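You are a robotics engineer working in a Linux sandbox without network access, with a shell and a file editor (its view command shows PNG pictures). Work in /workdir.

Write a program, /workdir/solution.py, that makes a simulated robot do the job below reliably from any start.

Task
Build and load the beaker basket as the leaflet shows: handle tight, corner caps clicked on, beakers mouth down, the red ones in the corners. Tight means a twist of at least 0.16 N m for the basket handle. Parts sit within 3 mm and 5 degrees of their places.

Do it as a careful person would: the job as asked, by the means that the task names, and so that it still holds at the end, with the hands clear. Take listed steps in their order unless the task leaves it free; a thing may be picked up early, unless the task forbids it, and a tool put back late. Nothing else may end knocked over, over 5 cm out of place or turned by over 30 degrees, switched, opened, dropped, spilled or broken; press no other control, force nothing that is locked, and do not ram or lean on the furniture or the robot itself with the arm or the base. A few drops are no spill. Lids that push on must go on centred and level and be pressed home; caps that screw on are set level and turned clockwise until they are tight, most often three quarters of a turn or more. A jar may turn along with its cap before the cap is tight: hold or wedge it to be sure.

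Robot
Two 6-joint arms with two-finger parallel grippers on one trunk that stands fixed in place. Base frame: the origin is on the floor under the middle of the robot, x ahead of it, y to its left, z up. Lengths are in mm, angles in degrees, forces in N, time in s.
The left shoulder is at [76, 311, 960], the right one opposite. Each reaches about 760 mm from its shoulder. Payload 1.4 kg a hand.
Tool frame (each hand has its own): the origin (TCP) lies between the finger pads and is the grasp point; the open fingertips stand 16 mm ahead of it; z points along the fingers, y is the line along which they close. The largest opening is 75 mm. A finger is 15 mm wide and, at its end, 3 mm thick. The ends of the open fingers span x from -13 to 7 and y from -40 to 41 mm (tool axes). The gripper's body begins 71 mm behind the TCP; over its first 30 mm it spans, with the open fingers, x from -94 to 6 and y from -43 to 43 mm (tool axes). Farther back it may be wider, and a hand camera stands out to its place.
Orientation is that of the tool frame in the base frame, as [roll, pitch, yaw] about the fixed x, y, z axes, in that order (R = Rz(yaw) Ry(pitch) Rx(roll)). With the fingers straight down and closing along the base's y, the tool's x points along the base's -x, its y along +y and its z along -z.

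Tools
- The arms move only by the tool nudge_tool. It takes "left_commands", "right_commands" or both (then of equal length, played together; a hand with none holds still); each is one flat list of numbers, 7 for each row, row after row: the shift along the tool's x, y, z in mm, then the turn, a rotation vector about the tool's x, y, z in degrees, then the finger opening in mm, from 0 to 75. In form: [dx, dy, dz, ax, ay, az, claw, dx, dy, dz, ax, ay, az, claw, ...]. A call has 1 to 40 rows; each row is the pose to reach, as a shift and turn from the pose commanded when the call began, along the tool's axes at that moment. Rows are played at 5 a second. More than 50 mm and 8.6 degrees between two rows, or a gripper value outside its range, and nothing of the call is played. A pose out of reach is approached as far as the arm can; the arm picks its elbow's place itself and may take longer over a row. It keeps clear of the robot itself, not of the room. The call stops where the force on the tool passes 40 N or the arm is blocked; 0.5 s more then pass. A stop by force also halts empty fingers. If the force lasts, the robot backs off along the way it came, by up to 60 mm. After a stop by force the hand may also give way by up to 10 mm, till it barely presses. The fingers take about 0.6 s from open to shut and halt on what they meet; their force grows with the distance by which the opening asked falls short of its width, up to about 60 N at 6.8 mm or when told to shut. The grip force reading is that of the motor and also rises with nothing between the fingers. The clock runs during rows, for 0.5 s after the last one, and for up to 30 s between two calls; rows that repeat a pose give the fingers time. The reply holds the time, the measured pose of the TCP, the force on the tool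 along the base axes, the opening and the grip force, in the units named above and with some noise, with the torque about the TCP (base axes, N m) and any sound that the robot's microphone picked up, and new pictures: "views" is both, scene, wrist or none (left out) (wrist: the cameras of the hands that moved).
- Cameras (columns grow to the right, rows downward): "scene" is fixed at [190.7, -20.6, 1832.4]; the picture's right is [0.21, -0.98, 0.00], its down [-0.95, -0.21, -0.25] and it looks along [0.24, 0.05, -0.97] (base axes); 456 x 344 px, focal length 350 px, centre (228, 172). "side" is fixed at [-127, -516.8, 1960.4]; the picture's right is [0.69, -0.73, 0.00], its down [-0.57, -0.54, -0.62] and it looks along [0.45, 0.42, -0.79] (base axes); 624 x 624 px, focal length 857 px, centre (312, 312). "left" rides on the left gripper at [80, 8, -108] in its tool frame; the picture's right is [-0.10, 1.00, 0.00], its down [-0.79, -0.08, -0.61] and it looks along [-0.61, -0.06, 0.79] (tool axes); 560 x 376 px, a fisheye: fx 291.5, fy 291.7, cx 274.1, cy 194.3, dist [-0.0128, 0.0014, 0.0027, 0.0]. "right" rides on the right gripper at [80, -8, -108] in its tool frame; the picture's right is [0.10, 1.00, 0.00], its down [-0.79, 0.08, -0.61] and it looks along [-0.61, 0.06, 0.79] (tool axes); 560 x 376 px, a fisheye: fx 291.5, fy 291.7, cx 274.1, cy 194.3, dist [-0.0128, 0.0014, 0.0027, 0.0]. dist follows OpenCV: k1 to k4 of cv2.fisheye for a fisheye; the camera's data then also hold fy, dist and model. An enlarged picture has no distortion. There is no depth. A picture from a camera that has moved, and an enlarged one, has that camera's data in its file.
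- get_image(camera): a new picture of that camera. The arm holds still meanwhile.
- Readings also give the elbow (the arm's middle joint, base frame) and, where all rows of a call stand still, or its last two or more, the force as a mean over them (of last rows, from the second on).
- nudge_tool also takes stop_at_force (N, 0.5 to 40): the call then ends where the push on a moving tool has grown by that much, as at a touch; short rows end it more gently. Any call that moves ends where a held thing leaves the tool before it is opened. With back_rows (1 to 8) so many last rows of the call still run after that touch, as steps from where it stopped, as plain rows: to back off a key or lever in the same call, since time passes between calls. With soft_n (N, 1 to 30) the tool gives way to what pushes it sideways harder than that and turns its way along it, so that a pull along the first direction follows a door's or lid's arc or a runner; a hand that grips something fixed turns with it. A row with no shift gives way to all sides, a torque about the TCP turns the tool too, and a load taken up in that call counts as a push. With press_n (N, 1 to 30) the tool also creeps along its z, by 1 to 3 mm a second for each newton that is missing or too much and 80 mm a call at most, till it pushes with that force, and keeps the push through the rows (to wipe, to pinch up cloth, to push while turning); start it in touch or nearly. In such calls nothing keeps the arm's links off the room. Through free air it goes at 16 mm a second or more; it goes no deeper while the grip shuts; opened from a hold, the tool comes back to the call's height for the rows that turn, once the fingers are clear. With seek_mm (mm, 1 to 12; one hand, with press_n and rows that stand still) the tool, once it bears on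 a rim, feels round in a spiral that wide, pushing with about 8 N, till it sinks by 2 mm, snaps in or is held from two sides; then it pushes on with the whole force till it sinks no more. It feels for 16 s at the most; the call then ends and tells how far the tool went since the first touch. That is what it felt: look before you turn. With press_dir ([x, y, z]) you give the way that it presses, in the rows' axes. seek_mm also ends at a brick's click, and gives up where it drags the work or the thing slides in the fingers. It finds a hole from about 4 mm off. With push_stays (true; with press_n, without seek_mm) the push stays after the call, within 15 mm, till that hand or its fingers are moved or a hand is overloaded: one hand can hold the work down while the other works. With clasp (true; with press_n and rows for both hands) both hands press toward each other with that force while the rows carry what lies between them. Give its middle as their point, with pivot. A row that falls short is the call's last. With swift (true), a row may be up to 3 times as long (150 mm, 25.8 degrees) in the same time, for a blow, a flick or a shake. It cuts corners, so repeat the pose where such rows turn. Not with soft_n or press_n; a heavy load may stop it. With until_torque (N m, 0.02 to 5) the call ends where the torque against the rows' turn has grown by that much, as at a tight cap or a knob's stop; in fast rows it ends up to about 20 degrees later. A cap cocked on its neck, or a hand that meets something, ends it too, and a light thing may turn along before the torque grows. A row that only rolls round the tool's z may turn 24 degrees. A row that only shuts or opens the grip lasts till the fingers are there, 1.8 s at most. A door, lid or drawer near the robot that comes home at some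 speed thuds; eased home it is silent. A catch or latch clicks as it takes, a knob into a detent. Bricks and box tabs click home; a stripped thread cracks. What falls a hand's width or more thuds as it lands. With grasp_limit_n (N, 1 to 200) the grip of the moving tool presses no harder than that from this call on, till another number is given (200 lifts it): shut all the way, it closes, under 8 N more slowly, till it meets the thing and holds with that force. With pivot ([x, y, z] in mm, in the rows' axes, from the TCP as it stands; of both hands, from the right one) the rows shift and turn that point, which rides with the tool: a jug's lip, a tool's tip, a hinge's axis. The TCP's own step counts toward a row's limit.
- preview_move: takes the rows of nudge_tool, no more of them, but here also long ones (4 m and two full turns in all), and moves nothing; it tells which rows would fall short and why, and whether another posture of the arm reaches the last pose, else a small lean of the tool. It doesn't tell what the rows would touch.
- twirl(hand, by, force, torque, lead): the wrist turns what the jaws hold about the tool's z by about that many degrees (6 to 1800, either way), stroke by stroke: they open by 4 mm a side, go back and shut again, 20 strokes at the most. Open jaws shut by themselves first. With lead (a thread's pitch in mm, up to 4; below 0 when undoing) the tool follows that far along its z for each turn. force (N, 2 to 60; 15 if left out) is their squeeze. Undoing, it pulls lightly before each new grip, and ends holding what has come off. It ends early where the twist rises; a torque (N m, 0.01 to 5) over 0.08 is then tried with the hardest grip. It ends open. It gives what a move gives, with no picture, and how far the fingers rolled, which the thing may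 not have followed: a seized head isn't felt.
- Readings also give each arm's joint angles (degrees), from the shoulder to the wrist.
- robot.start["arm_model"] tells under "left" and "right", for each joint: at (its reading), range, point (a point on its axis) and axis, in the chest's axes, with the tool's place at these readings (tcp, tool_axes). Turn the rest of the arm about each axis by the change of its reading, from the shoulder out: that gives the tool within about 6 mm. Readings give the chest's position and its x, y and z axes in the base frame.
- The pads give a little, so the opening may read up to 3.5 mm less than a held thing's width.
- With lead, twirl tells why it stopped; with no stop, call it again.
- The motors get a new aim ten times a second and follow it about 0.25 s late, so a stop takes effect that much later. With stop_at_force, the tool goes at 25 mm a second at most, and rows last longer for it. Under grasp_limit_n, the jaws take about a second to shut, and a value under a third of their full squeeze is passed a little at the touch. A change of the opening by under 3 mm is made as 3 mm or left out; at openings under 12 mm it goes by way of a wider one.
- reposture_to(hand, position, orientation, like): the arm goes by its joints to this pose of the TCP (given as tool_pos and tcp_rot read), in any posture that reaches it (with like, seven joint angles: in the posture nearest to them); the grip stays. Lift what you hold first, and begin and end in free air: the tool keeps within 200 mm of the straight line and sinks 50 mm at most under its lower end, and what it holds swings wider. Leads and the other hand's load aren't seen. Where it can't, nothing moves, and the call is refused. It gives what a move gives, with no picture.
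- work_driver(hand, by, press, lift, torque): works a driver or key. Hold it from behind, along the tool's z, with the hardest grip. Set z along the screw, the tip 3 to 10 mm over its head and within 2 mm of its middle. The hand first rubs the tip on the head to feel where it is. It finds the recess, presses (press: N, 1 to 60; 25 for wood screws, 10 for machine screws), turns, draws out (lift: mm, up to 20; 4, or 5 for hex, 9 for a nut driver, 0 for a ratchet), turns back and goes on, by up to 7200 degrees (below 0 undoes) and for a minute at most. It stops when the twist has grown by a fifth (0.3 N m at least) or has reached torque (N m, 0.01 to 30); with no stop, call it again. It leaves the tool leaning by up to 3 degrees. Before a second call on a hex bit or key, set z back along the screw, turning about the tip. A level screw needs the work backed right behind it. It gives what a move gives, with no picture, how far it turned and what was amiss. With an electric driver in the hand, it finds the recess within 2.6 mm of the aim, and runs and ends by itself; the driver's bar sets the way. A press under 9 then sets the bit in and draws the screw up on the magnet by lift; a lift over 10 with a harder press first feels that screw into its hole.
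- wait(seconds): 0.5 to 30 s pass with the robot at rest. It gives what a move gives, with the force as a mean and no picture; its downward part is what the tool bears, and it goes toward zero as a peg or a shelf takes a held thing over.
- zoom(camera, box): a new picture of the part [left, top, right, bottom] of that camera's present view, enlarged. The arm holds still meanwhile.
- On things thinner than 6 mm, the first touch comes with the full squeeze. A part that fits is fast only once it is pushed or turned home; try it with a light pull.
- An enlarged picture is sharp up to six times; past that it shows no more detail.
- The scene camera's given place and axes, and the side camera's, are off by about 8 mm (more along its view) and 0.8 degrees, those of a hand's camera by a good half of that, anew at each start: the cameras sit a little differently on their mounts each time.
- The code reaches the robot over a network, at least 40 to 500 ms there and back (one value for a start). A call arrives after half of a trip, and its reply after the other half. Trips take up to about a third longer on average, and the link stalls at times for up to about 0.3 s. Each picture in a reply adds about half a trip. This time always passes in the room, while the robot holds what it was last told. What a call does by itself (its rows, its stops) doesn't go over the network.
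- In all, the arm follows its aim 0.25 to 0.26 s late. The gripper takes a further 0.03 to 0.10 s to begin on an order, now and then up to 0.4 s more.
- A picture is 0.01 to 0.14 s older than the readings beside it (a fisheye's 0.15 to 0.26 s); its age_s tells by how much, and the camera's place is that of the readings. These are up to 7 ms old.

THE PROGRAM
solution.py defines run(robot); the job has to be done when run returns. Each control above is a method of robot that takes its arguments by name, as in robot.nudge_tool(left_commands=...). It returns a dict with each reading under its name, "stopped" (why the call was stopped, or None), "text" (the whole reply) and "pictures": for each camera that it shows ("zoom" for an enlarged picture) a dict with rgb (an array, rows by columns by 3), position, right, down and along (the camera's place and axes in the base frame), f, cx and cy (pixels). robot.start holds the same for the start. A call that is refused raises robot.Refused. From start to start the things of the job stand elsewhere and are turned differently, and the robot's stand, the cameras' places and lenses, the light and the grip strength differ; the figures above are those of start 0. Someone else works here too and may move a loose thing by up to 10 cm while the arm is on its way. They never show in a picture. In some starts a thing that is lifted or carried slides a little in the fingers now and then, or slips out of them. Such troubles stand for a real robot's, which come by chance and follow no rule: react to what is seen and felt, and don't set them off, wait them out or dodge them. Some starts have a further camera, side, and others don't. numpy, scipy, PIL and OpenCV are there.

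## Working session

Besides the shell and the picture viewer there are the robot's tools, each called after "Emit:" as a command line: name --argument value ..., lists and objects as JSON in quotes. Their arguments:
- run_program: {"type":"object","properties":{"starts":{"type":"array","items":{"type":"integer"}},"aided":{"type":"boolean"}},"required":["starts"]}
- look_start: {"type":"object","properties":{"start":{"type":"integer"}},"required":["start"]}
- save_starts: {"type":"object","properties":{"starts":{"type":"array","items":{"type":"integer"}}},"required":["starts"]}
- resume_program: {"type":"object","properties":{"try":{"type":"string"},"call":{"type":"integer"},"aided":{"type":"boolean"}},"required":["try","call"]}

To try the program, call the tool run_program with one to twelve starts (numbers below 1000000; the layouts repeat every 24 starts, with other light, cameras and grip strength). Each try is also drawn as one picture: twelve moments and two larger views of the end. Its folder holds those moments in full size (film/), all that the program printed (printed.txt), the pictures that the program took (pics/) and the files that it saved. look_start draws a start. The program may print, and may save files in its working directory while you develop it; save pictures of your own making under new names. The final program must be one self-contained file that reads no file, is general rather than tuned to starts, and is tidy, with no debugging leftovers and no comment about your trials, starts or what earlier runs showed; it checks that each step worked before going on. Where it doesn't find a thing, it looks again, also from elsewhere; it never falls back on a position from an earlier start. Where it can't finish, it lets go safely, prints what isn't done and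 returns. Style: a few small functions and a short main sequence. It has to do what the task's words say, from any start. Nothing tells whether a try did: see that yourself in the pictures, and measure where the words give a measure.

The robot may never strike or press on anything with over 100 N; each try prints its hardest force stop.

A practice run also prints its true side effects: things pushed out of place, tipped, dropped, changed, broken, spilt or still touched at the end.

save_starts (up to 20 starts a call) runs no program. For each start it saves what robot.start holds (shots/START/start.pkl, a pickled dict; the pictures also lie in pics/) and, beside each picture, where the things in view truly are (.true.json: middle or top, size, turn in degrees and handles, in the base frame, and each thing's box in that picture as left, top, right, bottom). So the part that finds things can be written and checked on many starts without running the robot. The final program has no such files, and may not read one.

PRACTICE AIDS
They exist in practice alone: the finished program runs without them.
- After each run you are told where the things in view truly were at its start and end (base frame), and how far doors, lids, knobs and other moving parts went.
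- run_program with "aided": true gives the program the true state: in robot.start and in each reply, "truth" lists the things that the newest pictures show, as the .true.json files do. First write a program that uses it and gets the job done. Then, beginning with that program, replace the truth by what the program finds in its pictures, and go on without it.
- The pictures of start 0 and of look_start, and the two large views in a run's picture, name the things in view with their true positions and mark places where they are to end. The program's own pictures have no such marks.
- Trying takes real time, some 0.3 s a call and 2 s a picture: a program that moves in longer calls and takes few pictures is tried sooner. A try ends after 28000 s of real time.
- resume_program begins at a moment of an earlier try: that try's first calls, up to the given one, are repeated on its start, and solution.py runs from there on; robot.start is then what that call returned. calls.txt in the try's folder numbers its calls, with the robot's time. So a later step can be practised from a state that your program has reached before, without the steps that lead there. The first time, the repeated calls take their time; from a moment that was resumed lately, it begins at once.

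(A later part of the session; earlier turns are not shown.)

```bash
cd /workdir; cat src/e_*.py src/f_*.py
```

```text
# ---------------------------------------------------------------- the parts in pictures

def outline(thing, view):
    """Points of the thing's outline in a view, with the picture normals that point inward."""
    found, rims = [], []
    for hull in thing.hulls:
        P = apply(thing.pose, hull)
        if view.scale(P).max() > view.f / 20:
            return np.zeros((0, 3)), np.zeros((0, 2))
        P = P[cv2.convexHull(view.px(P).astype('f4'), returnPoints=False)[:, 0]]
        uv, after = view.px(P), np.roll(P, -1, 0)
        inward = unit(np.roll(uv, -1, 0) - uv)[:, ::-1] * (-1, 1)
        length = np.r_[0, np.cumsum(norm(np.cross(after - P, unit(P - view.eye))))]
        at = np.interp(np.arange(.5, length[-1], 1.5 if thing.height < 30 else 3), length, np.arange(len(length)))
        edge = at.astype(int)
        found.append((P[edge] + (after - P)[edge] * (at - edge)[:, None], inward[edge]))
        rims.append((inward, (uv * inward).sum(1)))
    P, inward = map(np.vstack, zip(*found))
    beyond = view.px(P) - inward
    free = np.all([(beyond @ normal.T - level).min(1) < 0 for normal, level in rims], 0)
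    return P[free], inward[free]


def refit(thing, views, others, reaches, spread):
    """Moves the thing onto its outline in the views; gives the share of the outline that agrees, and its length."""
    def edges_at(T, reach):
        thing.pose, found = T, [np.zeros((0, 9))]
        for view in views:
            P, inward = outline(thing, view)
            seen = view.shows(P, [other for other in others if other.may_hide(thing, view.eye)])
            if seen.any():
                found.append(find_edges(view, view.mask(thing.kind), P[seen], inward[seen], True, reach, .1))
                found[-1][:, 8] = np.maximum(found[-1][:, 8], view.blur)
        return np.vstack(found)

    thing.pose, _, agree = fit(thing.pose, thing.centre, edges_at, reaches, spread)
    return agree.sum() / (len(agree) + 5), len(agree)


def resting_spread(thing, shift):
    """How far a thing that rests on the table may be from its guess, as an information matrix."""
    level = turn(2, np.degrees(np.arctan2(thing.pose[1, 0], thing.pose[0, 0])))
    tilts = (1, 1) if thing.round and abs(thing.pose[2, 2]) > .9 else (4, 4) if thing.round else (10, 1)
    axes = np.kron(np.eye(2), level)
    return axes @ np.diag(1 / np.square([shift, shift, 3, *tilts, shift])) @ axes.T


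def resting_poses(kind, fallen):
    """The ways in which a thing may rest with its middle over the origin."""
    yaws = np.arange(0, 360, 10)
    if kind in ('yellow', 'teal'):
        yaws = np.arange(-90, 90, 3)
        ways = [turn(2, yaws) @ turn(0, roll) for roll in ((90, -90, 60, -60) if fallen else (0, 15, -15, 32, -32))]
    elif kind == 'black':
        ways = [turn(2, [0])] if fallen else [turn(2, yaws) @ turn(1, 88)]
    else:
        ways = [turn(2, yaws) @ turn(1, 90 if kind == 'green' else 95), turn(0, [180])] if fallen else [turn(2, [0])]
    thing = Thing(kind)
    for R in ways:
        T = pose(R, -R @ thing.centre)
        yield shifted(T, Z * (4 * (not thing.round) - apply(T[0], np.vstack(thing.hulls))[:, 2].min()))


def likeness(kind, views, others):
    """A function that tells how well points in space match the kind's colour in all views that have them."""
    images = []
    for view in views:
        if kind == 'black':
            mask, hidden = blur(view.mask(kind), view.detail * 3), view.cover(view.screens, 2)
        else:
            mask = cv2.dilate(view.mask(kind), np.ones((3, 3)))
            hidden = view.cover([*view.screens, *others]) & (mask < .3) | view.cover([o for o in others if o.kind == kind], 2)
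        for colour in HUES:
            hidden |= (view.mask(colour) > .4) & (colour != kind)
        images.append((view, np.where(hidden, 0, mask).astype('f4'), (~hidden).astype('f4')))

    def rate(P):
        total, count = np.zeros(P.shape[:-1]), np.full(P.shape[:-1], .5)
        for view, mask, free in images:
            uv, framed = view.px(P), view.frames(P)
            total += sample(mask, uv) * framed
            count += sample(free, uv) * framed
        return total / count
    return rate


def guesses(kind, rate, fallen):
    """Resting poses all over the table, the likeliest first."""
    model = Thing(kind)
    skin, ends = model.skin(), np.vstack(model.hulls)[::5 if model.round else 1]
    rim = ends - 4 * unit(ends - model.centre)
    shell = ends + 8 * unit((ends - model.centre) * (1, 1, .1))
    shell = shell[model.distance(shell) > 4]
    grid = np.stack([*np.mgrid[-270:330:3, -390:390:3], np.zeros((200, 260))], -1).reshape(-1, 3)
    poses = []
    for T in resting_poses(kind, fallen):
        value = rate(grid + apply(T[0], model.centre))
        places = grid[np.argsort(-value)[:min((value > .12).sum(), 4000 if kind == 'black' else 800)]]
        few = [P[np.linspace(1, len(P) - 2, 4).astype(int)] for P in (skin, shell)]
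        value = rate(places[:, None, None] + apply(T, np.vstack(few))) @ np.repeat([1, -.5], 4)
        place, way = np.unravel_index(np.argsort(-value, None)[:700], value.shape)
        poses.append(shifted(T[way], places[place]))
    T = np.concatenate(poses)
    value = np.array([1, .6, -.8]) @ [rate(apply(T, P)).mean(1) for P in (skin, rim, shell)]
    return T[np.argsort(-value)[:(value > .2).sum()]]


def search(kind, views, others, fallen=False):
    """The likeliest thing of a kind that the views show apart from the others, or None."""
    rate, tried, best = likeness(kind, views, others), [], (.35, None)
    for T in guesses(kind, rate, fallen):
        thing = Thing(kind, T)
        if any(norm(thing.points() - before).mean() < 8 for before in tried) or any(overlap(thing, o) for o in others):
            continue
        tried.append(thing.points())
        share, length = refit(thing, views, others, (8, 5, 3, 3), resting_spread(thing, 10))
        likely = rate(apply(thing.pose, thing.skin())).mean()
        if share > best[0] and length > 20 and likely > .2 and not any(overlap(thing, other) for other in others):
            best = share, thing
        if len(tried) >= (2 if best[0] > .75 else 5 if best[0] > .55 else 10):
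            break
    return best[1]


def overlap(thing, other):
    """Whether a good part of the thing lies in the other."""
    if norm(thing.centre - other.centre) > 200:
        return False
    slack = 4 if not other.round and other.kind == thing.kind else 0
    return (other.distance(apply(thing.pose, thing.skin())) < slack).mean() > .15


# ---------------------------------------------------------------- an arm

LIMITS = np.array([(-140, 165), (-80, 110), (24, 168), (-84, 84), (8, 172), (-113, 113)], float)
STIFFNESS = np.radians([80, 80, 80, 12, 10, 10]) * 1000
SAG = np.array([0, 1.7, .7, 2.5, 2, 2]) / 1000
PAD = np.array([-1, 0, 9.])
PARK = np.array([-40, 6, 98, 74, 90, -40.])
MODEL_USUAL = np.r_[np.zeros(18), .2, .05]
MODEL_SPREAD = np.r_[[2] * 6, 3, 3, 7, [.4] * 3, 20, 20, 15, .4, .4, 1.5, .1, .05]
FINGER = np.array([(16, 3), (10, 3.4), (4, 4), (-4, 4.8), (-13, 6), (-23, 8.5), (-34, 13), (-46, 20), (-58, 25), (-71, 25)])


def finger_back(z):
    return -7 - .85 * (16 - z)


def hand_shape(opening, T):
    slices = [box(z0, z1, (6 - finger_back(z0)) / 2, thick / 2, (6 + finger_back(z0)) / 2, side * (opening + thick) / 2)
              for (z1, _), (z0, thick) in zip(FINGER, FINGER[1:]) for side in (-1, 1)]
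    return Thing('hand', T, slices + [box(-101, -71, 50, 47, -44), box(-190, -101, 32, 32, -44)])


def hand_balls(opening):
    """Balls (x, y, z, radius) that fill the fingers, the gripper and its camera."""
    balls = [(x, side * (opening + thick) / 2, z - 1.5, thick / 2) for z, thick in FINGER[:-1] for side in (-1, 1)
             for x in np.linspace(6 - thick / 2, finger_back(z) + thick / 2, 5)]
    balls += [(x, y, -86, 17) for x in (-79, -56, -32, -9) for y in (-33, -11, 11, 33)]
    balls += [(-44, 0, z, 34) for z in (-115, -145, -175)] + [(x, 0, -122, 9) for x in (5, 25, 45, 65)]
    return np.array(balls + [(86, y, -118, 19) for y in (-7, 7)], float)


def rod(a, b, half):
    z = unit(b - a)
    y = unit(np.cross(z, X + Y))
    return Thing('link', pose(np.c_[np.cross(y, z), y, z], a), [box(-half, norm(b - a) + half, half, half)])


class Arm:
    """Moves in joint space with its friction made up for, and learns where its hand truly is."""

    def __init__(self, robot, side):
        self.robot, self.side, self.sign = robot, side, 1 if side == 'right' else -1
        self.lens = robot.start['pictures'][side]
        self.foot = np.r_[robot.start['arm_model'][side]['point'][0][:2], robot.start['chest position'][2]]
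        self.base, self.model, self.fix, self.sightings = pose(p=self.foot), MODEL_USUAL.copy(), np.eye(4), []
        self.friction = np.array([[.45, 1.3, .8, .9, .8, .8], [.45, 1.5, 1, 1.2, .8, .8]])
        self.q, self.slack, self.claw, self.held, self.sounds = None, np.zeros(6), 75, None, ''
        self.read(robot.start)
        self.mount = inv(self.nominal(self.q)) @ View(self.lens).told
        self.reset(PARK)

    def nominal(self, q):
        return shifted(links(q, self.sign)[0], self.foot)

    def read(self, reply):
        """Takes the joint angles from a reply, sharpened by the places of tool and elbow."""
        q = np.array(reply[self.side + '_joint angles'])[JOINTS]
        T, points, axes = links(q, self.sign)
        upper = np.cross(axes, points[2] - points) * np.c_[[1, 1, 0, 0, 0, 0]]
        J = np.radians(np.c_[np.cross(axes, T[:3, 3] - points), upper])
        miss = np.r_[reply[self.side + '_tool_pos'] - T[:3, 3], reply[self.side + '_elbow'] - points[2]]
        q += np.linalg.solve(J @ J.T + 9 * np.eye(6), J @ (miss - np.tile(self.foot, 2)))
        if self.q is not None:
            self.slack = np.clip(self.slack + (self.q - q) / .25, -1, 1)
        self.q, self.width, self.reply = q, reply[self.side + '_gripper_width'], reply

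    def errors(self, q, slack, model):
        """How far the joints truly stand from their readings: offsets, play and sag."""
        T, points, axes = links(q, self.sign)
        middle = T[..., None, :3, 3] + (T[..., :3, :3] @ (-40, 0, -85))[..., None, :]
        lever = np.cross(middle - points, axes)[..., 2]
        return model[:6] + np.r_[model[18], [model[19]] * 5] * slack + SAG * lever

    def stand(self, model):
        return nudged(self.base, model[12:18], np.zeros(3))

    def camera(self, q, slack, model):
        T = links(q + self.errors(q, slack, model), self.sign)[0]
        return self.stand(model) @ T @ self.mount @ pose(rot(model[9:12]), model[6:9])

    def chain(self, q):
        """True tool pose, joint points and joint axes at joint readings q."""
        T, points, axes = links(q + self.errors(q, self.slack, self.model), self.sign)
        stand = self.fix @ self.stand(self.model)
        return stand @ T, apply(stand, points), axes @ stand[:3, :3].T

    @property
    def tool(self):
        return self.chain(self.q)[0]

    def solve(self, T):
        q = solve_links(inv(self.fix @ self.stand(self.model)) @ T, self.sign)
        return q - self.errors(q - self.model[:6], self.slack, self.model)

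    def jacobian(self, q, point):
        """Shift of a point of the hand (mm) and turn (degrees) for a degree of each joint."""
        _, points, axes = self.chain(q)
        return np.c_[np.radians(np.cross(axes, point - points)), axes].T

    def bodies(self):
        T, points, _ = self.chain(self.q)
        return [hand_shape(self.width, T)] + [rod(a, b, 36) for a, b in zip(points[1:4], points[2:5])]

    def learn(self, view, known):
        """Fits joint errors, camera mount and base to all sightings of the basket."""
        doubt = inv(known + 1e-6 * np.eye(6)) + np.diag(np.square([.4, .4, .4, .1, .1, .1]))
        self.sightings.append((self.q, self.slack, view.pose, np.linalg.cholesky(inv(doubt)).T))
        q, slack, seen, white = map(np.array, zip(*self.sightings))

        def misses(model):
            D = seen @ inv(self.camera(q, slack, model))
            return (white @ np.c_[D[:, :3, 3], rotvec(D[:, :3, :3])][..., None])[..., 0]

        for _ in range(3):
            miss = misses(self.model)
            weight = np.repeat(1 / (1 + (norm(miss) / 6) ** 2 * (len(q) > 5)), 6)
            J = np.array([(miss - misses(self.model + .01 * e)).ravel() * 100 for e in np.eye(20)])
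            self.model += np.linalg.solve(J * weight @ J.T + np.diag(MODEL_SPREAD ** -2.),
                                          J @ (weight * miss.ravel()) + (MODEL_USUAL - self.model) / MODEL_SPREAD ** 2)
        self.fix = view.pose @ inv(self.camera(self.q, self.slack, self.model))

    def picture(self, points):
        """An enlarged picture from the hand's camera that spans these points as far as it can."""
        C = self.fix @ self.camera(self.q, self.slack, self.model)
        Q = apply(inv(C), points)
        angle = np.minimum(np.arctan2(norm(Q[:, :2]), Q[:, 2]), .75)
        uv = (self.lens['cx'], self.lens['cy']) + self.lens['f'] * angle[:, None] * unit(Q[:, :2])
        view = zoom(self.robot, self.side, uv)
        view.pose, view.screens = C, [hand_shape(self.width, self.tool)]
        return view

    def reset(self, q):
        """Makes q the commanded posture, whatever was commanded before."""
        T = self.nominal(q)
        angles = Rotation.from_matrix(T[:3, :3]).as_euler('xyz', degrees=True)
        self.read(self.robot.reposture_to(hand=self.side, position=T[:3, 3].tolist(), orientation=angles.tolist(),
                                          like=np.insert(q, 2, 0).tolist()))
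        self.sent = np.array(q)

    def send(self, commands, **options):
        """Plays joint commands, five a second."""
        commands, rows = np.vstack([self.sent, commands]), []
        commands[1:] = np.clip(commands[1:], LIMITS[:, 0] - (3, 3, 7, 3, 3, 3), LIMITS[:, 1] + 3)
        T = self.nominal(commands)
        D = inv(T[:-1]) @ T[1:]
        for a, b, parts in zip(commands, commands[1:], np.maximum(norm(D[:, :3, 3]) / 44, norm(rotvec(D[:, :3, :3])) / 7.8)):
            rows += list(np.linspace(a, b, int(parts) + 2)[1:])
        self.sounds = ''
        for part in np.array_split(rows, (len(rows) - 1) // 40 + 1):
            D = inv(self.nominal(self.sent)) @ self.nominal(part)
            steps = np.c_[D[:, :3, 3], rotvec(D[:, :3, :3]), np.full(len(D), self.claw)]
            reply = self.robot.nudge_tool(**{self.side + '_commands': steps.ravel().tolist()}, **options)
            self.read(reply)
            self.sent = part[-1]
            self.sounds += ' '.join(line for line in reply['text'].splitlines() if 'sound' in line or 'heard' in line)
            if reply['stopped'] or 'out of reach' in reply['text']:
                self.reset(self.q)
                raise Trouble(reply['stopped'] or 'a pose was out of reach')

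    def drag(self, steps):
        """What the commands have to lead by for the joints to move by these steps."""
        return np.sign(steps) * np.where(steps > 0, *self.friction)

    def lead(self, q, force, point=PAD):
        """What the commands have to lead by for a point of the tool to push with a force."""
        return np.degrees(force @ self.jacobian(q, apply(self.chain(q)[0], point))[:3]) / STIFFNESS

    def glide(self, path, pace=1., force=None, **options):
        """Follows joint waypoints from where the arm stands, pushing with a force on the way."""
        path = np.vstack([self.q, path])
        shift = norm(np.diff(self.nominal(path)[:, :3, 3], axis=0))
        length = np.r_[0, np.cumsum(np.maximum(np.abs(np.diff(path, axis=0)).max(1) / 6, shift / 36) + 1e-6)]
        share = np.linspace(0, 1, int(1.2 * length[-1] / pace) + 4)
        share -= .13 * np.sin(2 * np.pi * share)
        rows = np.array([np.interp(share * length[-1], length, joint) for joint in path.T]).T
        drag = self.drag(np.diff(rows, axis=0)) * (np.ptp(path, axis=0) > .08)
        commands = rows[1:] + drag + (0 if force is None else np.array([self.lead(q, force) for q in rows[1:]]))
        self.send([*commands, commands[-1], rows[-1]], **options)
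        if pace == 1:
            for j in np.flatnonzero(np.abs(rows[-1] - rows[-4]) > 1):
                way = int(drag[-1, j] < 0)
                lag = np.clip((rows[-1] - self.q)[j] * np.sign(drag[-1, j]), -.6, .6)
                self.friction[way, j] = np.clip(self.friction[way, j] + .25 * lag, .1, 3)

    def line(self, goals, pace=1., **options):
        """Takes the tool straight to a pose, or through several."""
        stops = [self.tool, *np.reshape(goals, (-1, 4, 4))]
        path = self.solve(np.array([nudged(A, t * offset(B, A, A[:3, 3]), A[:3, 3])
                                    for A, B in zip(stops, stops[1:]) for t in np.linspace(.2, 1, 5)]))
        if reachable(path[-1]) < -2:
            raise Trouble('a place is out of reach')
        self.glide(path[reachable(path) > -6], pace, **options)

    def align(self, goal, point, within, yaw=0.):
        """Brings the tool to a pose till a point that it carries is within so many mm of its place, seen from above.

        The last millimetres are left to the wrist, and the height to the shoulder: their steps are the finest.
        """
        weights, spare = np.array([1, 1, .4, .3, .3, .3 + yaw]), np.zeros(6)
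        for attempt in range(9):
            here = apply(self.tool @ inv(goal), point)
            miss, leeway = offset(goal, self.tool, here), within * (1 + attempt / 10)
            if norm(miss[:2]) < leeway and abs(miss[5]) * yaw < leeway and abs(miss[2]) < 3 and norm(miss[3:5]) < 1.8:
                return
            if norm(miss[:2]) > 6 or abs(miss[2]) > 9 or norm(miss[3:5]) > 1.8:
                self.line(goal, .5)
                continue
            J = self.jacobian(self.q, here) * (0, abs(miss[2]) > 2.5, 0, 1, 1, 1)
            step = np.linalg.lstsq(J * weights[:, None], miss * weights)[0]
            ask, before = (step + spare * (spare * step > 0)) * (np.abs(step) > .1), self.q
            self.glide(self.q + ask, .5)
            spare = np.clip(ask - (self.q - before), -.4, .4) * (np.abs(self.q - before) < .15)

    def push(self, force, point, sweep=np.zeros((3, 3))):
        """Pushes with a point of the tool, adds these side forces one after the other, and eases off."""
        onward = np.linalg.solve(self.jacobian(self.q, apply(self.tool, point)), np.r_[unit(force), 0, 0, 0])
        lead = self.lead(self.q, force, point) + self.drag(onward) * np.minimum(np.abs(onward) / .04, 1) * (0, 1, 0, 0, 0, 0)
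        ramp = np.linspace(0, 1, int(norm(force) / 4) + 3)[1:, None]
        self.send(self.q + np.vstack([ramp * lead, [lead + self.lead(self.q, side, point) for side in sweep]]))
        sounds = self.sounds
        self.send(np.linspace(self.sent, self.q, int(norm(force) / 10) + 2)[1:])
        return sounds

    def grip(self, opening, limit=200):
        self.claw = opening
        self.send([self.sent] * 2, grasp_limit_n=limit)

    def clearance(self, q, opening, things, load=None, table=True):
        """Least room between the arm in postures q and the table or the things; load is (pose in hand, thing)."""
        T, points, _ = self.chain(np.atleast_2d(q))
        balls = hand_balls(opening)
        if load:
            skin = apply(load[0], load[1].skin())
            balls = np.vstack([balls, np.c_[skin, np.zeros(len(skin))]])
        P = np.concatenate([apply(T, balls[:, :3]), points[:, 3:5], points[:, 2:4].mean(1, keepdims=True)], 1)
        radius = np.broadcast_to(np.r_[balls[:, 3], 40, 40, 40], P.shape[:2])
        room = P[..., 2] - radius if table else np.full(radius.shape, 25.)
        for thing in things:
            corners = thing.points()
            near = ((P > corners.min(0) - 65) & (P < corners.max(0) + 65)).all(-1) & (P[..., 2] - radius < corners[:, 2].max() + 25)
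            room[near] = np.minimum(room[near], thing.distance(P[near]) - radius[near])
        return np.minimum(room.min(1), 25)

    def travel(self, goal, things):
        """Goes to a posture, as high over the things as it takes."""
        self.fix = np.eye(4)
        opening, trials = max(self.width, 0), []
        need = min(22, *self.clearance([self.q, goal], opening, things, self.held)) - 2
        heights = self.chain(np.array([self.q, goal]))[0][:, 2, 3]
        for height in (0, 130, 170, 210, 250, 300):
            a, b = np.maximum(height - heights, 0)[:, None] / 7.5 * (0, -1, 0, 1, 0, 0) + (self.q, goal)
            path = np.vstack([np.linspace(self.q, a, 5), np.linspace(a, b, 30), np.linspace(b, goal, 5)])
            path = np.clip(path, *LIMITS.T)
            trials.append((self.clearance(path, opening, things, self.held).min(), path))
            if trials[-1][0] >= need:
                break
        room, path = max(trials, key=lambda trial: trial[0])
        if room < min(need, 5):
            raise Trouble('no free way')
        self.glide(path)


def reachable(q):
    """Degrees that the postures keep from the joints' limits; below 0 where they are beyond."""
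    return np.minimum(q - LIMITS[:, 0], LIMITS[:, 1] - q).min(-1)


def zoom(robot, camera, uv):
    size = np.array(robot.start['pictures'][camera]['rgb'].shape[1::-1])
    low = np.clip(uv.min(0) - 6, 0, size - 50)
    high = np.clip(uv.max(0) + 6, low + 50, size)
    return View(robot.zoom(camera=camera, box=[int(v) for v in (*low, *high)])['pictures']['zoom'])
```

```bash
cd /workdir; cat src/g_*.py src/h_*.py
```

```text
# ---------------------------------------------------------------- choosing a grip

LIFT = 62
WIDTHS = {'yellow': 4, 'teal': 4, 'red': 40, 'blue': 40, 'green': 20, 'black': 31}


def grips(kind):
    """Tool poses in a thing's frame, closing along its y, and what each costs."""
    if kind in ('yellow', 'teal'):
        points = [((x, 0, z), abs(x) / 25 + (z - 42) / 3) for x in (0, -15, 15, -48, 48) for z in (42, 46)]
        tilts = np.arange(-20, 61, 5)
    elif kind == 'black':
        points, tilts = [((0, 0, 95), 0)], np.arange(-95, 96, 5)
    else:
        points, tilts = [((0, 0, 12.5 if kind == 'green' else 58), 0)], np.arange(-70, 71, 5)
    R = aim(0, tilts)
    return (np.concatenate([pose(R, point - R @ PAD) for point, _ in points]),
            np.repeat([cost for _, cost in points], len(tilts)))


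def stances(thing):
    """The poses that the thing may be taken to have, by its symmetry; a leaning divider rights itself in the grip."""
    T, up = thing.pose, thing.pose[:3, 2]
    if thing.round and abs(up[2]) > .8:
        R = turn(2, np.arange(0, 360, 10)) @ turn(0, 0 if up[2] > 0 else 180)
        return pose(R, thing.centre - R @ Z * thing.height / 2)
    if thing.round:
        side = unit(np.cross(Z, up))
        return pose(np.c_[np.cross(side, up), side, up], T[:3, 3]) @ pose(turn(2, [0, 180]))
    roll = np.degrees(np.arcsin(T[2, 1]))
    R = turn(0, -roll * (np.array([0, .4, .8]) if abs(roll) > 12 else np.ones(1)))
    return (T @ pose(R, 43 * (Z - R @ Z)) @ pose(turn(2, [[0], [180]]))).reshape(-1, 4, 4)


def rising(T):
    """The way out for a thing in this pose."""
    return np.where(T[..., 2:3, 2] > .8, T[..., :3, 2], Z)


class Approach:
    """How one arm best takes or leaves a thing, for each of its grips: cost, the thing's stance and the opening."""

    def __init__(self, arm, thing, others, leaving=False, allowed=True):
        self.arm, self.thing = arm, thing
        grip, self.stances = grips(thing.kind)[0], stances(thing)
        T, up = self.stances[:, None] @ grip, rising(self.stances)[:, None]
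        q, high = arm.solve(T), arm.solve(shifted(T, LIFT * up))
        margin = np.minimum(reachable(q), reachable(high))
        tilt = np.degrees(np.arccos(-T[..., 2, 2].clip(-1, 1)))
        cost = (tilt / 40) ** 2 + 4 / np.maximum(margin + 2, 2) + (q[..., 5] / 110) ** 2 + ((q[..., 4] - 90) / 70) ** 2
        cost += (np.maximum(72 - q[..., 2], 0) / (14 if leaving else 22)) ** 2
        able = (margin > 1) & (tilt < 72) & (q[..., 0] > -35) & (q[..., 0] < 75) & allowed
        able &= cost <= np.sort(np.where(able, cost, 99), 0)[min(11, len(cost) - 1)]
        room, opening = np.full(cost.shape, -1.), np.zeros(cost.shape)
        for gap in (5,) if leaving else (10, 6.5, 4):
            wide = WIDTHS[thing.kind] + 2 * gap
            todo = able & (room < gap)
            if todo.any():
                free = np.min([arm.clearance(q[todo] + (high - q)[todo] * up, wide, others, table=False) for up in (0, .2, .5)], 0)
                if not leaving:
                    free = np.minimum(free, 1.3 * arm.clearance(q[todo], wide, [thing], table=False))
                free[arm.clearance(q[todo], wide, []) < 1.5] = -1
                opening[todo] = np.where(free > room[todo], wide, opening[todo])
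                room[todo] = np.maximum(free, room[todo])
        cost = np.where(room > .5, cost + 12 / np.maximum(room + 1, 1), np.inf)
        self.stance = cost.argmin(0)
        best = self.stance, np.arange(len(grip))
        self.cost, self.opening, self.room = cost[best], opening[best], room[best]


class Move:
    """One arm's best way of taking a thing from where it is to a place."""

    def __init__(self, take, leave):
        self.arm, self.thing, self.place = take.arm, take.thing, leave.thing
        poses, cost = grips(self.thing.kind)
        total = cost + take.cost + leave.cost
        k = total.argmin()
        self.cost, self.grip, self.opening = total[k], poses[k], take.opening[k]
        self.start, self.turn = take.stances[take.stance[k]], inv(self.place.pose) @ leave.stances[leave.stance[k]]
        self.rooms = take.room[k], leave.room[k]

    @property
    def end(self):
        return self.place.pose @ self.turn


def best_move(takes, leaves):
    return min((Move(take, leave) for take in takes for leave in leaves if take.arm is leave.arm), key=lambda move: move.cost)


# ---------------------------------------------------------------- the work cell

def around(centre, half, height=0):
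    return np.array([(a * half, b * half, z) for a, b in CORNERS + SIDES for z in (0, height)]) + centre


class Cell:
    """The two arms, the fixed cameras and what is known of the things on the table."""

    def __init__(self, robot):
        self.robot, self.rng = robot, np.random.default_rng(0)
        self.arms = [Arm(robot, 'right'), Arm(robot, 'left')]
        self.cameras, self.loose, self.built, self.basket, self.places = {}, [], [], Thing('basket'), leaflet_places()

    def things(self, but=None):
        return [thing for thing in [self.basket, LEAFLET] + self.built + self.loose if thing is not but]

    def park(self, but=None):
        for arm in self.arms:
            if arm is not but and np.abs(arm.q - PARK).max() > 5:
                arm.travel(PARK, self.things())

    def fixed_view(self, camera, points, to_basket=None):
        whole = View(self.robot.start['pictures'][camera])
        to_basket = self.cameras[camera] if to_basket is None else to_basket
        whole.pose = to_basket @ whole.told
        view = zoom(self.robot, camera, whole.px(points))
        view.pose = to_basket @ view.told
        view.screens = [body for arm in self.arms for body in arm.bodies()]
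        return view

    def register_cameras(self):
        """Finds the basket from each fixed camera; the first that sees it gives the arms their first guess."""
        for camera in [name for name in ('scene', 'side') if name in self.robot.start['pictures']]:
            for guess, half in [((480, 0), 250)] + [((x, y), 160) for x in (480, 380, 600) for y in (0, -170, 170)]:
                view = self.fixed_view(camera, around(0, half), pose(p=-np.r_[guess, TABLE_GUESS]))
                view.screens = []
                if find_basket(view, 1, half + 50):
                    view = self.fixed_view(camera, around(0, 115, RIM), view.pose @ inv(view.told))
                    view.screens = []
                    match_basket(view, (3, 2, 1.5, 1), [20, 20, 20, 1, 1, 1])
                    self.cameras[camera] = view.pose @ inv(view.told)
                    break
        if not self.cameras:
            raise Trouble('the basket was not found')
        to_basket = next(iter(self.cameras.values()))
        for arm in self.arms:
            R = turn(2, rotvec(to_basket[:3, :3])[2])
            arm.base = pose(R, R @ (arm.foot - inv(to_basket)[:3, 3]))

    def vantages(self, arm, target, low, high, tilts=(0, 45), count=600):
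        """Postures, well over the things, from which the hand's camera has the target in view."""
        draw = self.rng.uniform
        R = aim(draw(-100, 100, count), draw(*tilts, count), draw(-20, 20, count))
        ray = unit(np.c_[draw(-.3, .3, count), draw(-.45, -.1, count), np.ones(count)])
        ray = (R @ arm.mount[:3, :3] @ ray[..., None])[..., 0]
        eye = target + ray * (draw(low, high, count) / np.minimum(ray[:, 2], -.01))[:, None]
        T = pose(R, eye - R @ arm.mount[:3, 3])
        q = arm.solve(T)
        q = q[(reachable(q) > 3) & (ray[:, 2] < -.55) & (T[:, 2, 3] > 150) & (T[:, 0, 3] < 70) & (q[:, 1] > 5)
              & (q[:, 0] > -30) & (q[:, 0] < 60) & (np.abs(q[:, 4] - 90) < 50)]
        return q[arm.clearance(q, 75, self.things()) > 20] if len(q) else q

    def calibrate(self, arm):
        """Shows the basket to the hand's camera in postures that differ as much as they can."""
        self.park(but=arm)
        choice = self.vantages(arm, np.zeros(3), 190, 290, count=3000)
        tour = [np.median(choice, 0)]
        for _ in range(12):
            tour.append(choice[np.min([norm((choice - q) / choice.std(0)) for q in tour], 0).argmax()])
        first, spare = tour[1:8], tour[8:]
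        for q in [choice[norm(choice - tour[0]).argmin()]] + sorted(first, key=lambda q: q[5]) + spare:
            arm.travel(q, self.things())
            view = arm.picture(around(0, 105 if arm.sightings else 125, RIM))
            found = find_basket(view, 6)
            if found:
                arm.learn(view, found[0])
            if len(arm.sightings) >= 8:
                return
        raise Trouble(f'the {arm.side} hand could not get its bearings')

    def overview(self, arm, target):
        """A wide picture of a part of the table from a hand's camera."""
        self.park(but=arm)
        choice = self.vantages(arm, np.r_[target, 0], 290, 380, tilts=(-25, 5))
        if not len(choice):
            return []
        arm.travel(choice[norm((choice - choice.mean(0)) / (choice.std(0) + 1)).argmin()], self.things())
        return [arm.picture(around(np.r_[target, 0], 170, 60))]

    def table_views(self):
        return [self.fixed_view(camera, around((15, y, 0), 215, 70)) for camera in self.cameras for y in (-150, 160)]

    def missing(self, kind):
        return COUNTS[kind] - sum(thing.kind == kind for thing in self.loose + self.built)

    def seek(self, views, fallen):
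        for kind in COUNTS:
            while self.missing(kind) > 0 and (thing := search(kind, views, self.things(), fallen)):
                self.loose.append(thing)
        for thing in self.loose:
            refit(thing, views, self.things(thing), (4, 3), resting_spread(thing, 10))

    def survey(self):
        """Finds all loose things anew, looking from more places while some are missing."""
        views = []
        for targets in ([(30, -210), (30, 210)], [(-130, -60), (130, 60)], [(130, -130), (-100, 230), (0, -1)]):
            for target in targets:
                views += self.overview(self.arms[int(target[1] > 0)], target)
            self.park()
            self.loose, seen = [], views + self.table_views()
            for fallen in (False, True):
                self.seek(seen, fallen)
                if not any(self.missing(kind) for kind in COUNTS):
                    return

    def follow_basket(self):
        """Moves the basket, with all that is in it, to where the fixed cameras have it; gives their views."""
        views = [self.fixed_view(camera, around(self.basket.pose[:3, 3], 118, 85)) for camera in self.cameras]
        others = self.built + self.loose + [arm.held[1] for arm in self.arms if arm.held]
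        finders = [basket_finder(view, self.basket, others) for view in views]

        def edges_at(T, reach):
            return np.vstack([finder(T, reach) for finder in finders])

        trials = [fit(self.basket.pose, self.basket.centre, edges_at, reaches, [9, 9, .01, .01, .01, 6])
                  for reaches in ((3, 2, 1.5), (12, 9, 6, 4, 2, 1.5))]
        T, _, agree = max(trials, key=lambda trial: trial[2].sum())
        push = T @ inv(self.basket.pose)
        if agree.sum() > 60 and norm(apply(push, self.basket.points()) - self.basket.points()).max() > .8:
            for thing in [self.basket] + self.built + self.places:
                thing.pose = push @ thing.pose
        return views

    def hand_view(self, arm, points):
        """A picture from the hand's camera, set right by as much of the basket as it shows."""
        view = arm.picture(points)
        guess, others = view.pose, self.built + self.loose + ([arm.held[1]] if arm.held else [])
        known, agree = match_basket(view, (4, 2.5, 1.5), [1.5, 1.5, 1.5, .25, .25, .25], self.basket, others)
        if agree.sum() > 60 and agree.mean() > .45:
            arm.learn(view, known)
        else:
            view.pose = guess
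        view.screens, view.blur = [hand_shape(arm.width, arm.tool)], .4
        return view

    def close_views(self, arm, thing):
        points = thing.centre + (thing.points() - thing.centre) * (1 + 25 / thing.radius)
        views = self.follow_basket()
        if np.abs(apply(inv(self.basket.pose), thing.centre)[:2]).max() > POST + 10:
            views = [self.fixed_view(camera, points) for camera in self.cameras]
        return [self.hand_view(arm, np.vstack([points, around(thing.centre * (1, 1, 0), 45)]))] + views

    def approaches(self, thing, moved, leaving=False):
        others = self.things(moved) + [RACK] * thing.round
        return [Approach(arm, thing, others, leaving) for arm in self.arms]

    def free_spots(self, thing, count):
        """The thing at rest in places on the table that have room around them."""
        others, ways, spots = self.things(thing) + [RACK], next(resting_poses(thing.kind, False)), []
        for _ in range(40 * count):
            spot = Thing(thing.kind, shifted(self.rng.permutation(ways)[0], np.r_[self.rng.uniform(*TABLE), 0]))
            skin = apply(spot.pose, spot.skin())
            if (np.clip(skin[:, :2], *TABLE) == skin[:, :2]).all() and min(other.distance(skin).min() for other in others) > 14:
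                spots.append(spot)
        return spots[:count]

    def plan(self, place):
        """The best way to bring a loose thing to a place, or else to a spot from which that is easier."""
        things = [thing for thing in self.loose if thing.kind == place.kind]
        things = [thing for thing in things if norm((thing.centre - place.centre)[:2]) < 20] or things
        takes = [take for thing in things for take in self.approaches(thing, thing)]
        leaves = [Approach(arm, place, [other for other in self.things() if other not in things or len(things) > 1], True)
                  for arm in self.arms]
        best = best_move(takes, leaves)
        cost = best.cost
        if cost > EASY and place.kind not in ('yellow', 'teal'):
            thing = min(takes, key=lambda take: take.cost.min()).thing
            for spot in self.free_spots(thing, 60 if place.kind == 'black' else 10):
                first = best_move([take for take in takes if take.thing is thing], self.approaches(spot, thing, True))
                if first.cost < cost:
                    onward = best_move(self.approaches(spot, thing), leaves).cost
                    total = .5 * first.cost + min(onward, 60 + spot.centre[0] / 10) + 4
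                    if total < cost:
                        best, cost = first, total
        if not np.isfinite(cost):
            raise Trouble(f'no way to bring a {NAMES[place.kind]} to its place')
        return best


def leaflet_places():
    """Where the parts belong, in the leaflet's order; of a kind the far ones come first."""
    places = [Thing('yellow', pose(p=(0, side * SLOT, FLOOR))) for side in (1, -1)]
    places += [Thing('teal', pose(turn(2, 90), (side * SLOT, 0, FLOOR))) for side in (1, -1)]
    places += [Thing('black', pose(p=BOSS * Z))] + [Thing('green', pose(p=(a * POST, b * POST, RIM))) for a, b in CORNERS]
    cells = sorted(CORNERS + SIDES, key=lambda cell: (-cell[0], cell[1]))
    return places + [Thing('red' if a and b else 'blue', pose(p=(a * CELL, b * CELL, FLOOR))) for a, b in cells]


TABLE_GUESS, TABLE, EASY = 745, ((-175, -280), (130, 290)), 12
COUNTS = {'red': 4, 'blue': 4, 'yellow': 2, 'teal': 2, 'green': 4, 'black': 1}
NAMES = {'red': 'red beaker', 'blue': 'blue beaker', 'yellow': 'yellow divider', 'teal': 'teal divider',
         'green': 'corner cap', 'black': 'handle'}
```

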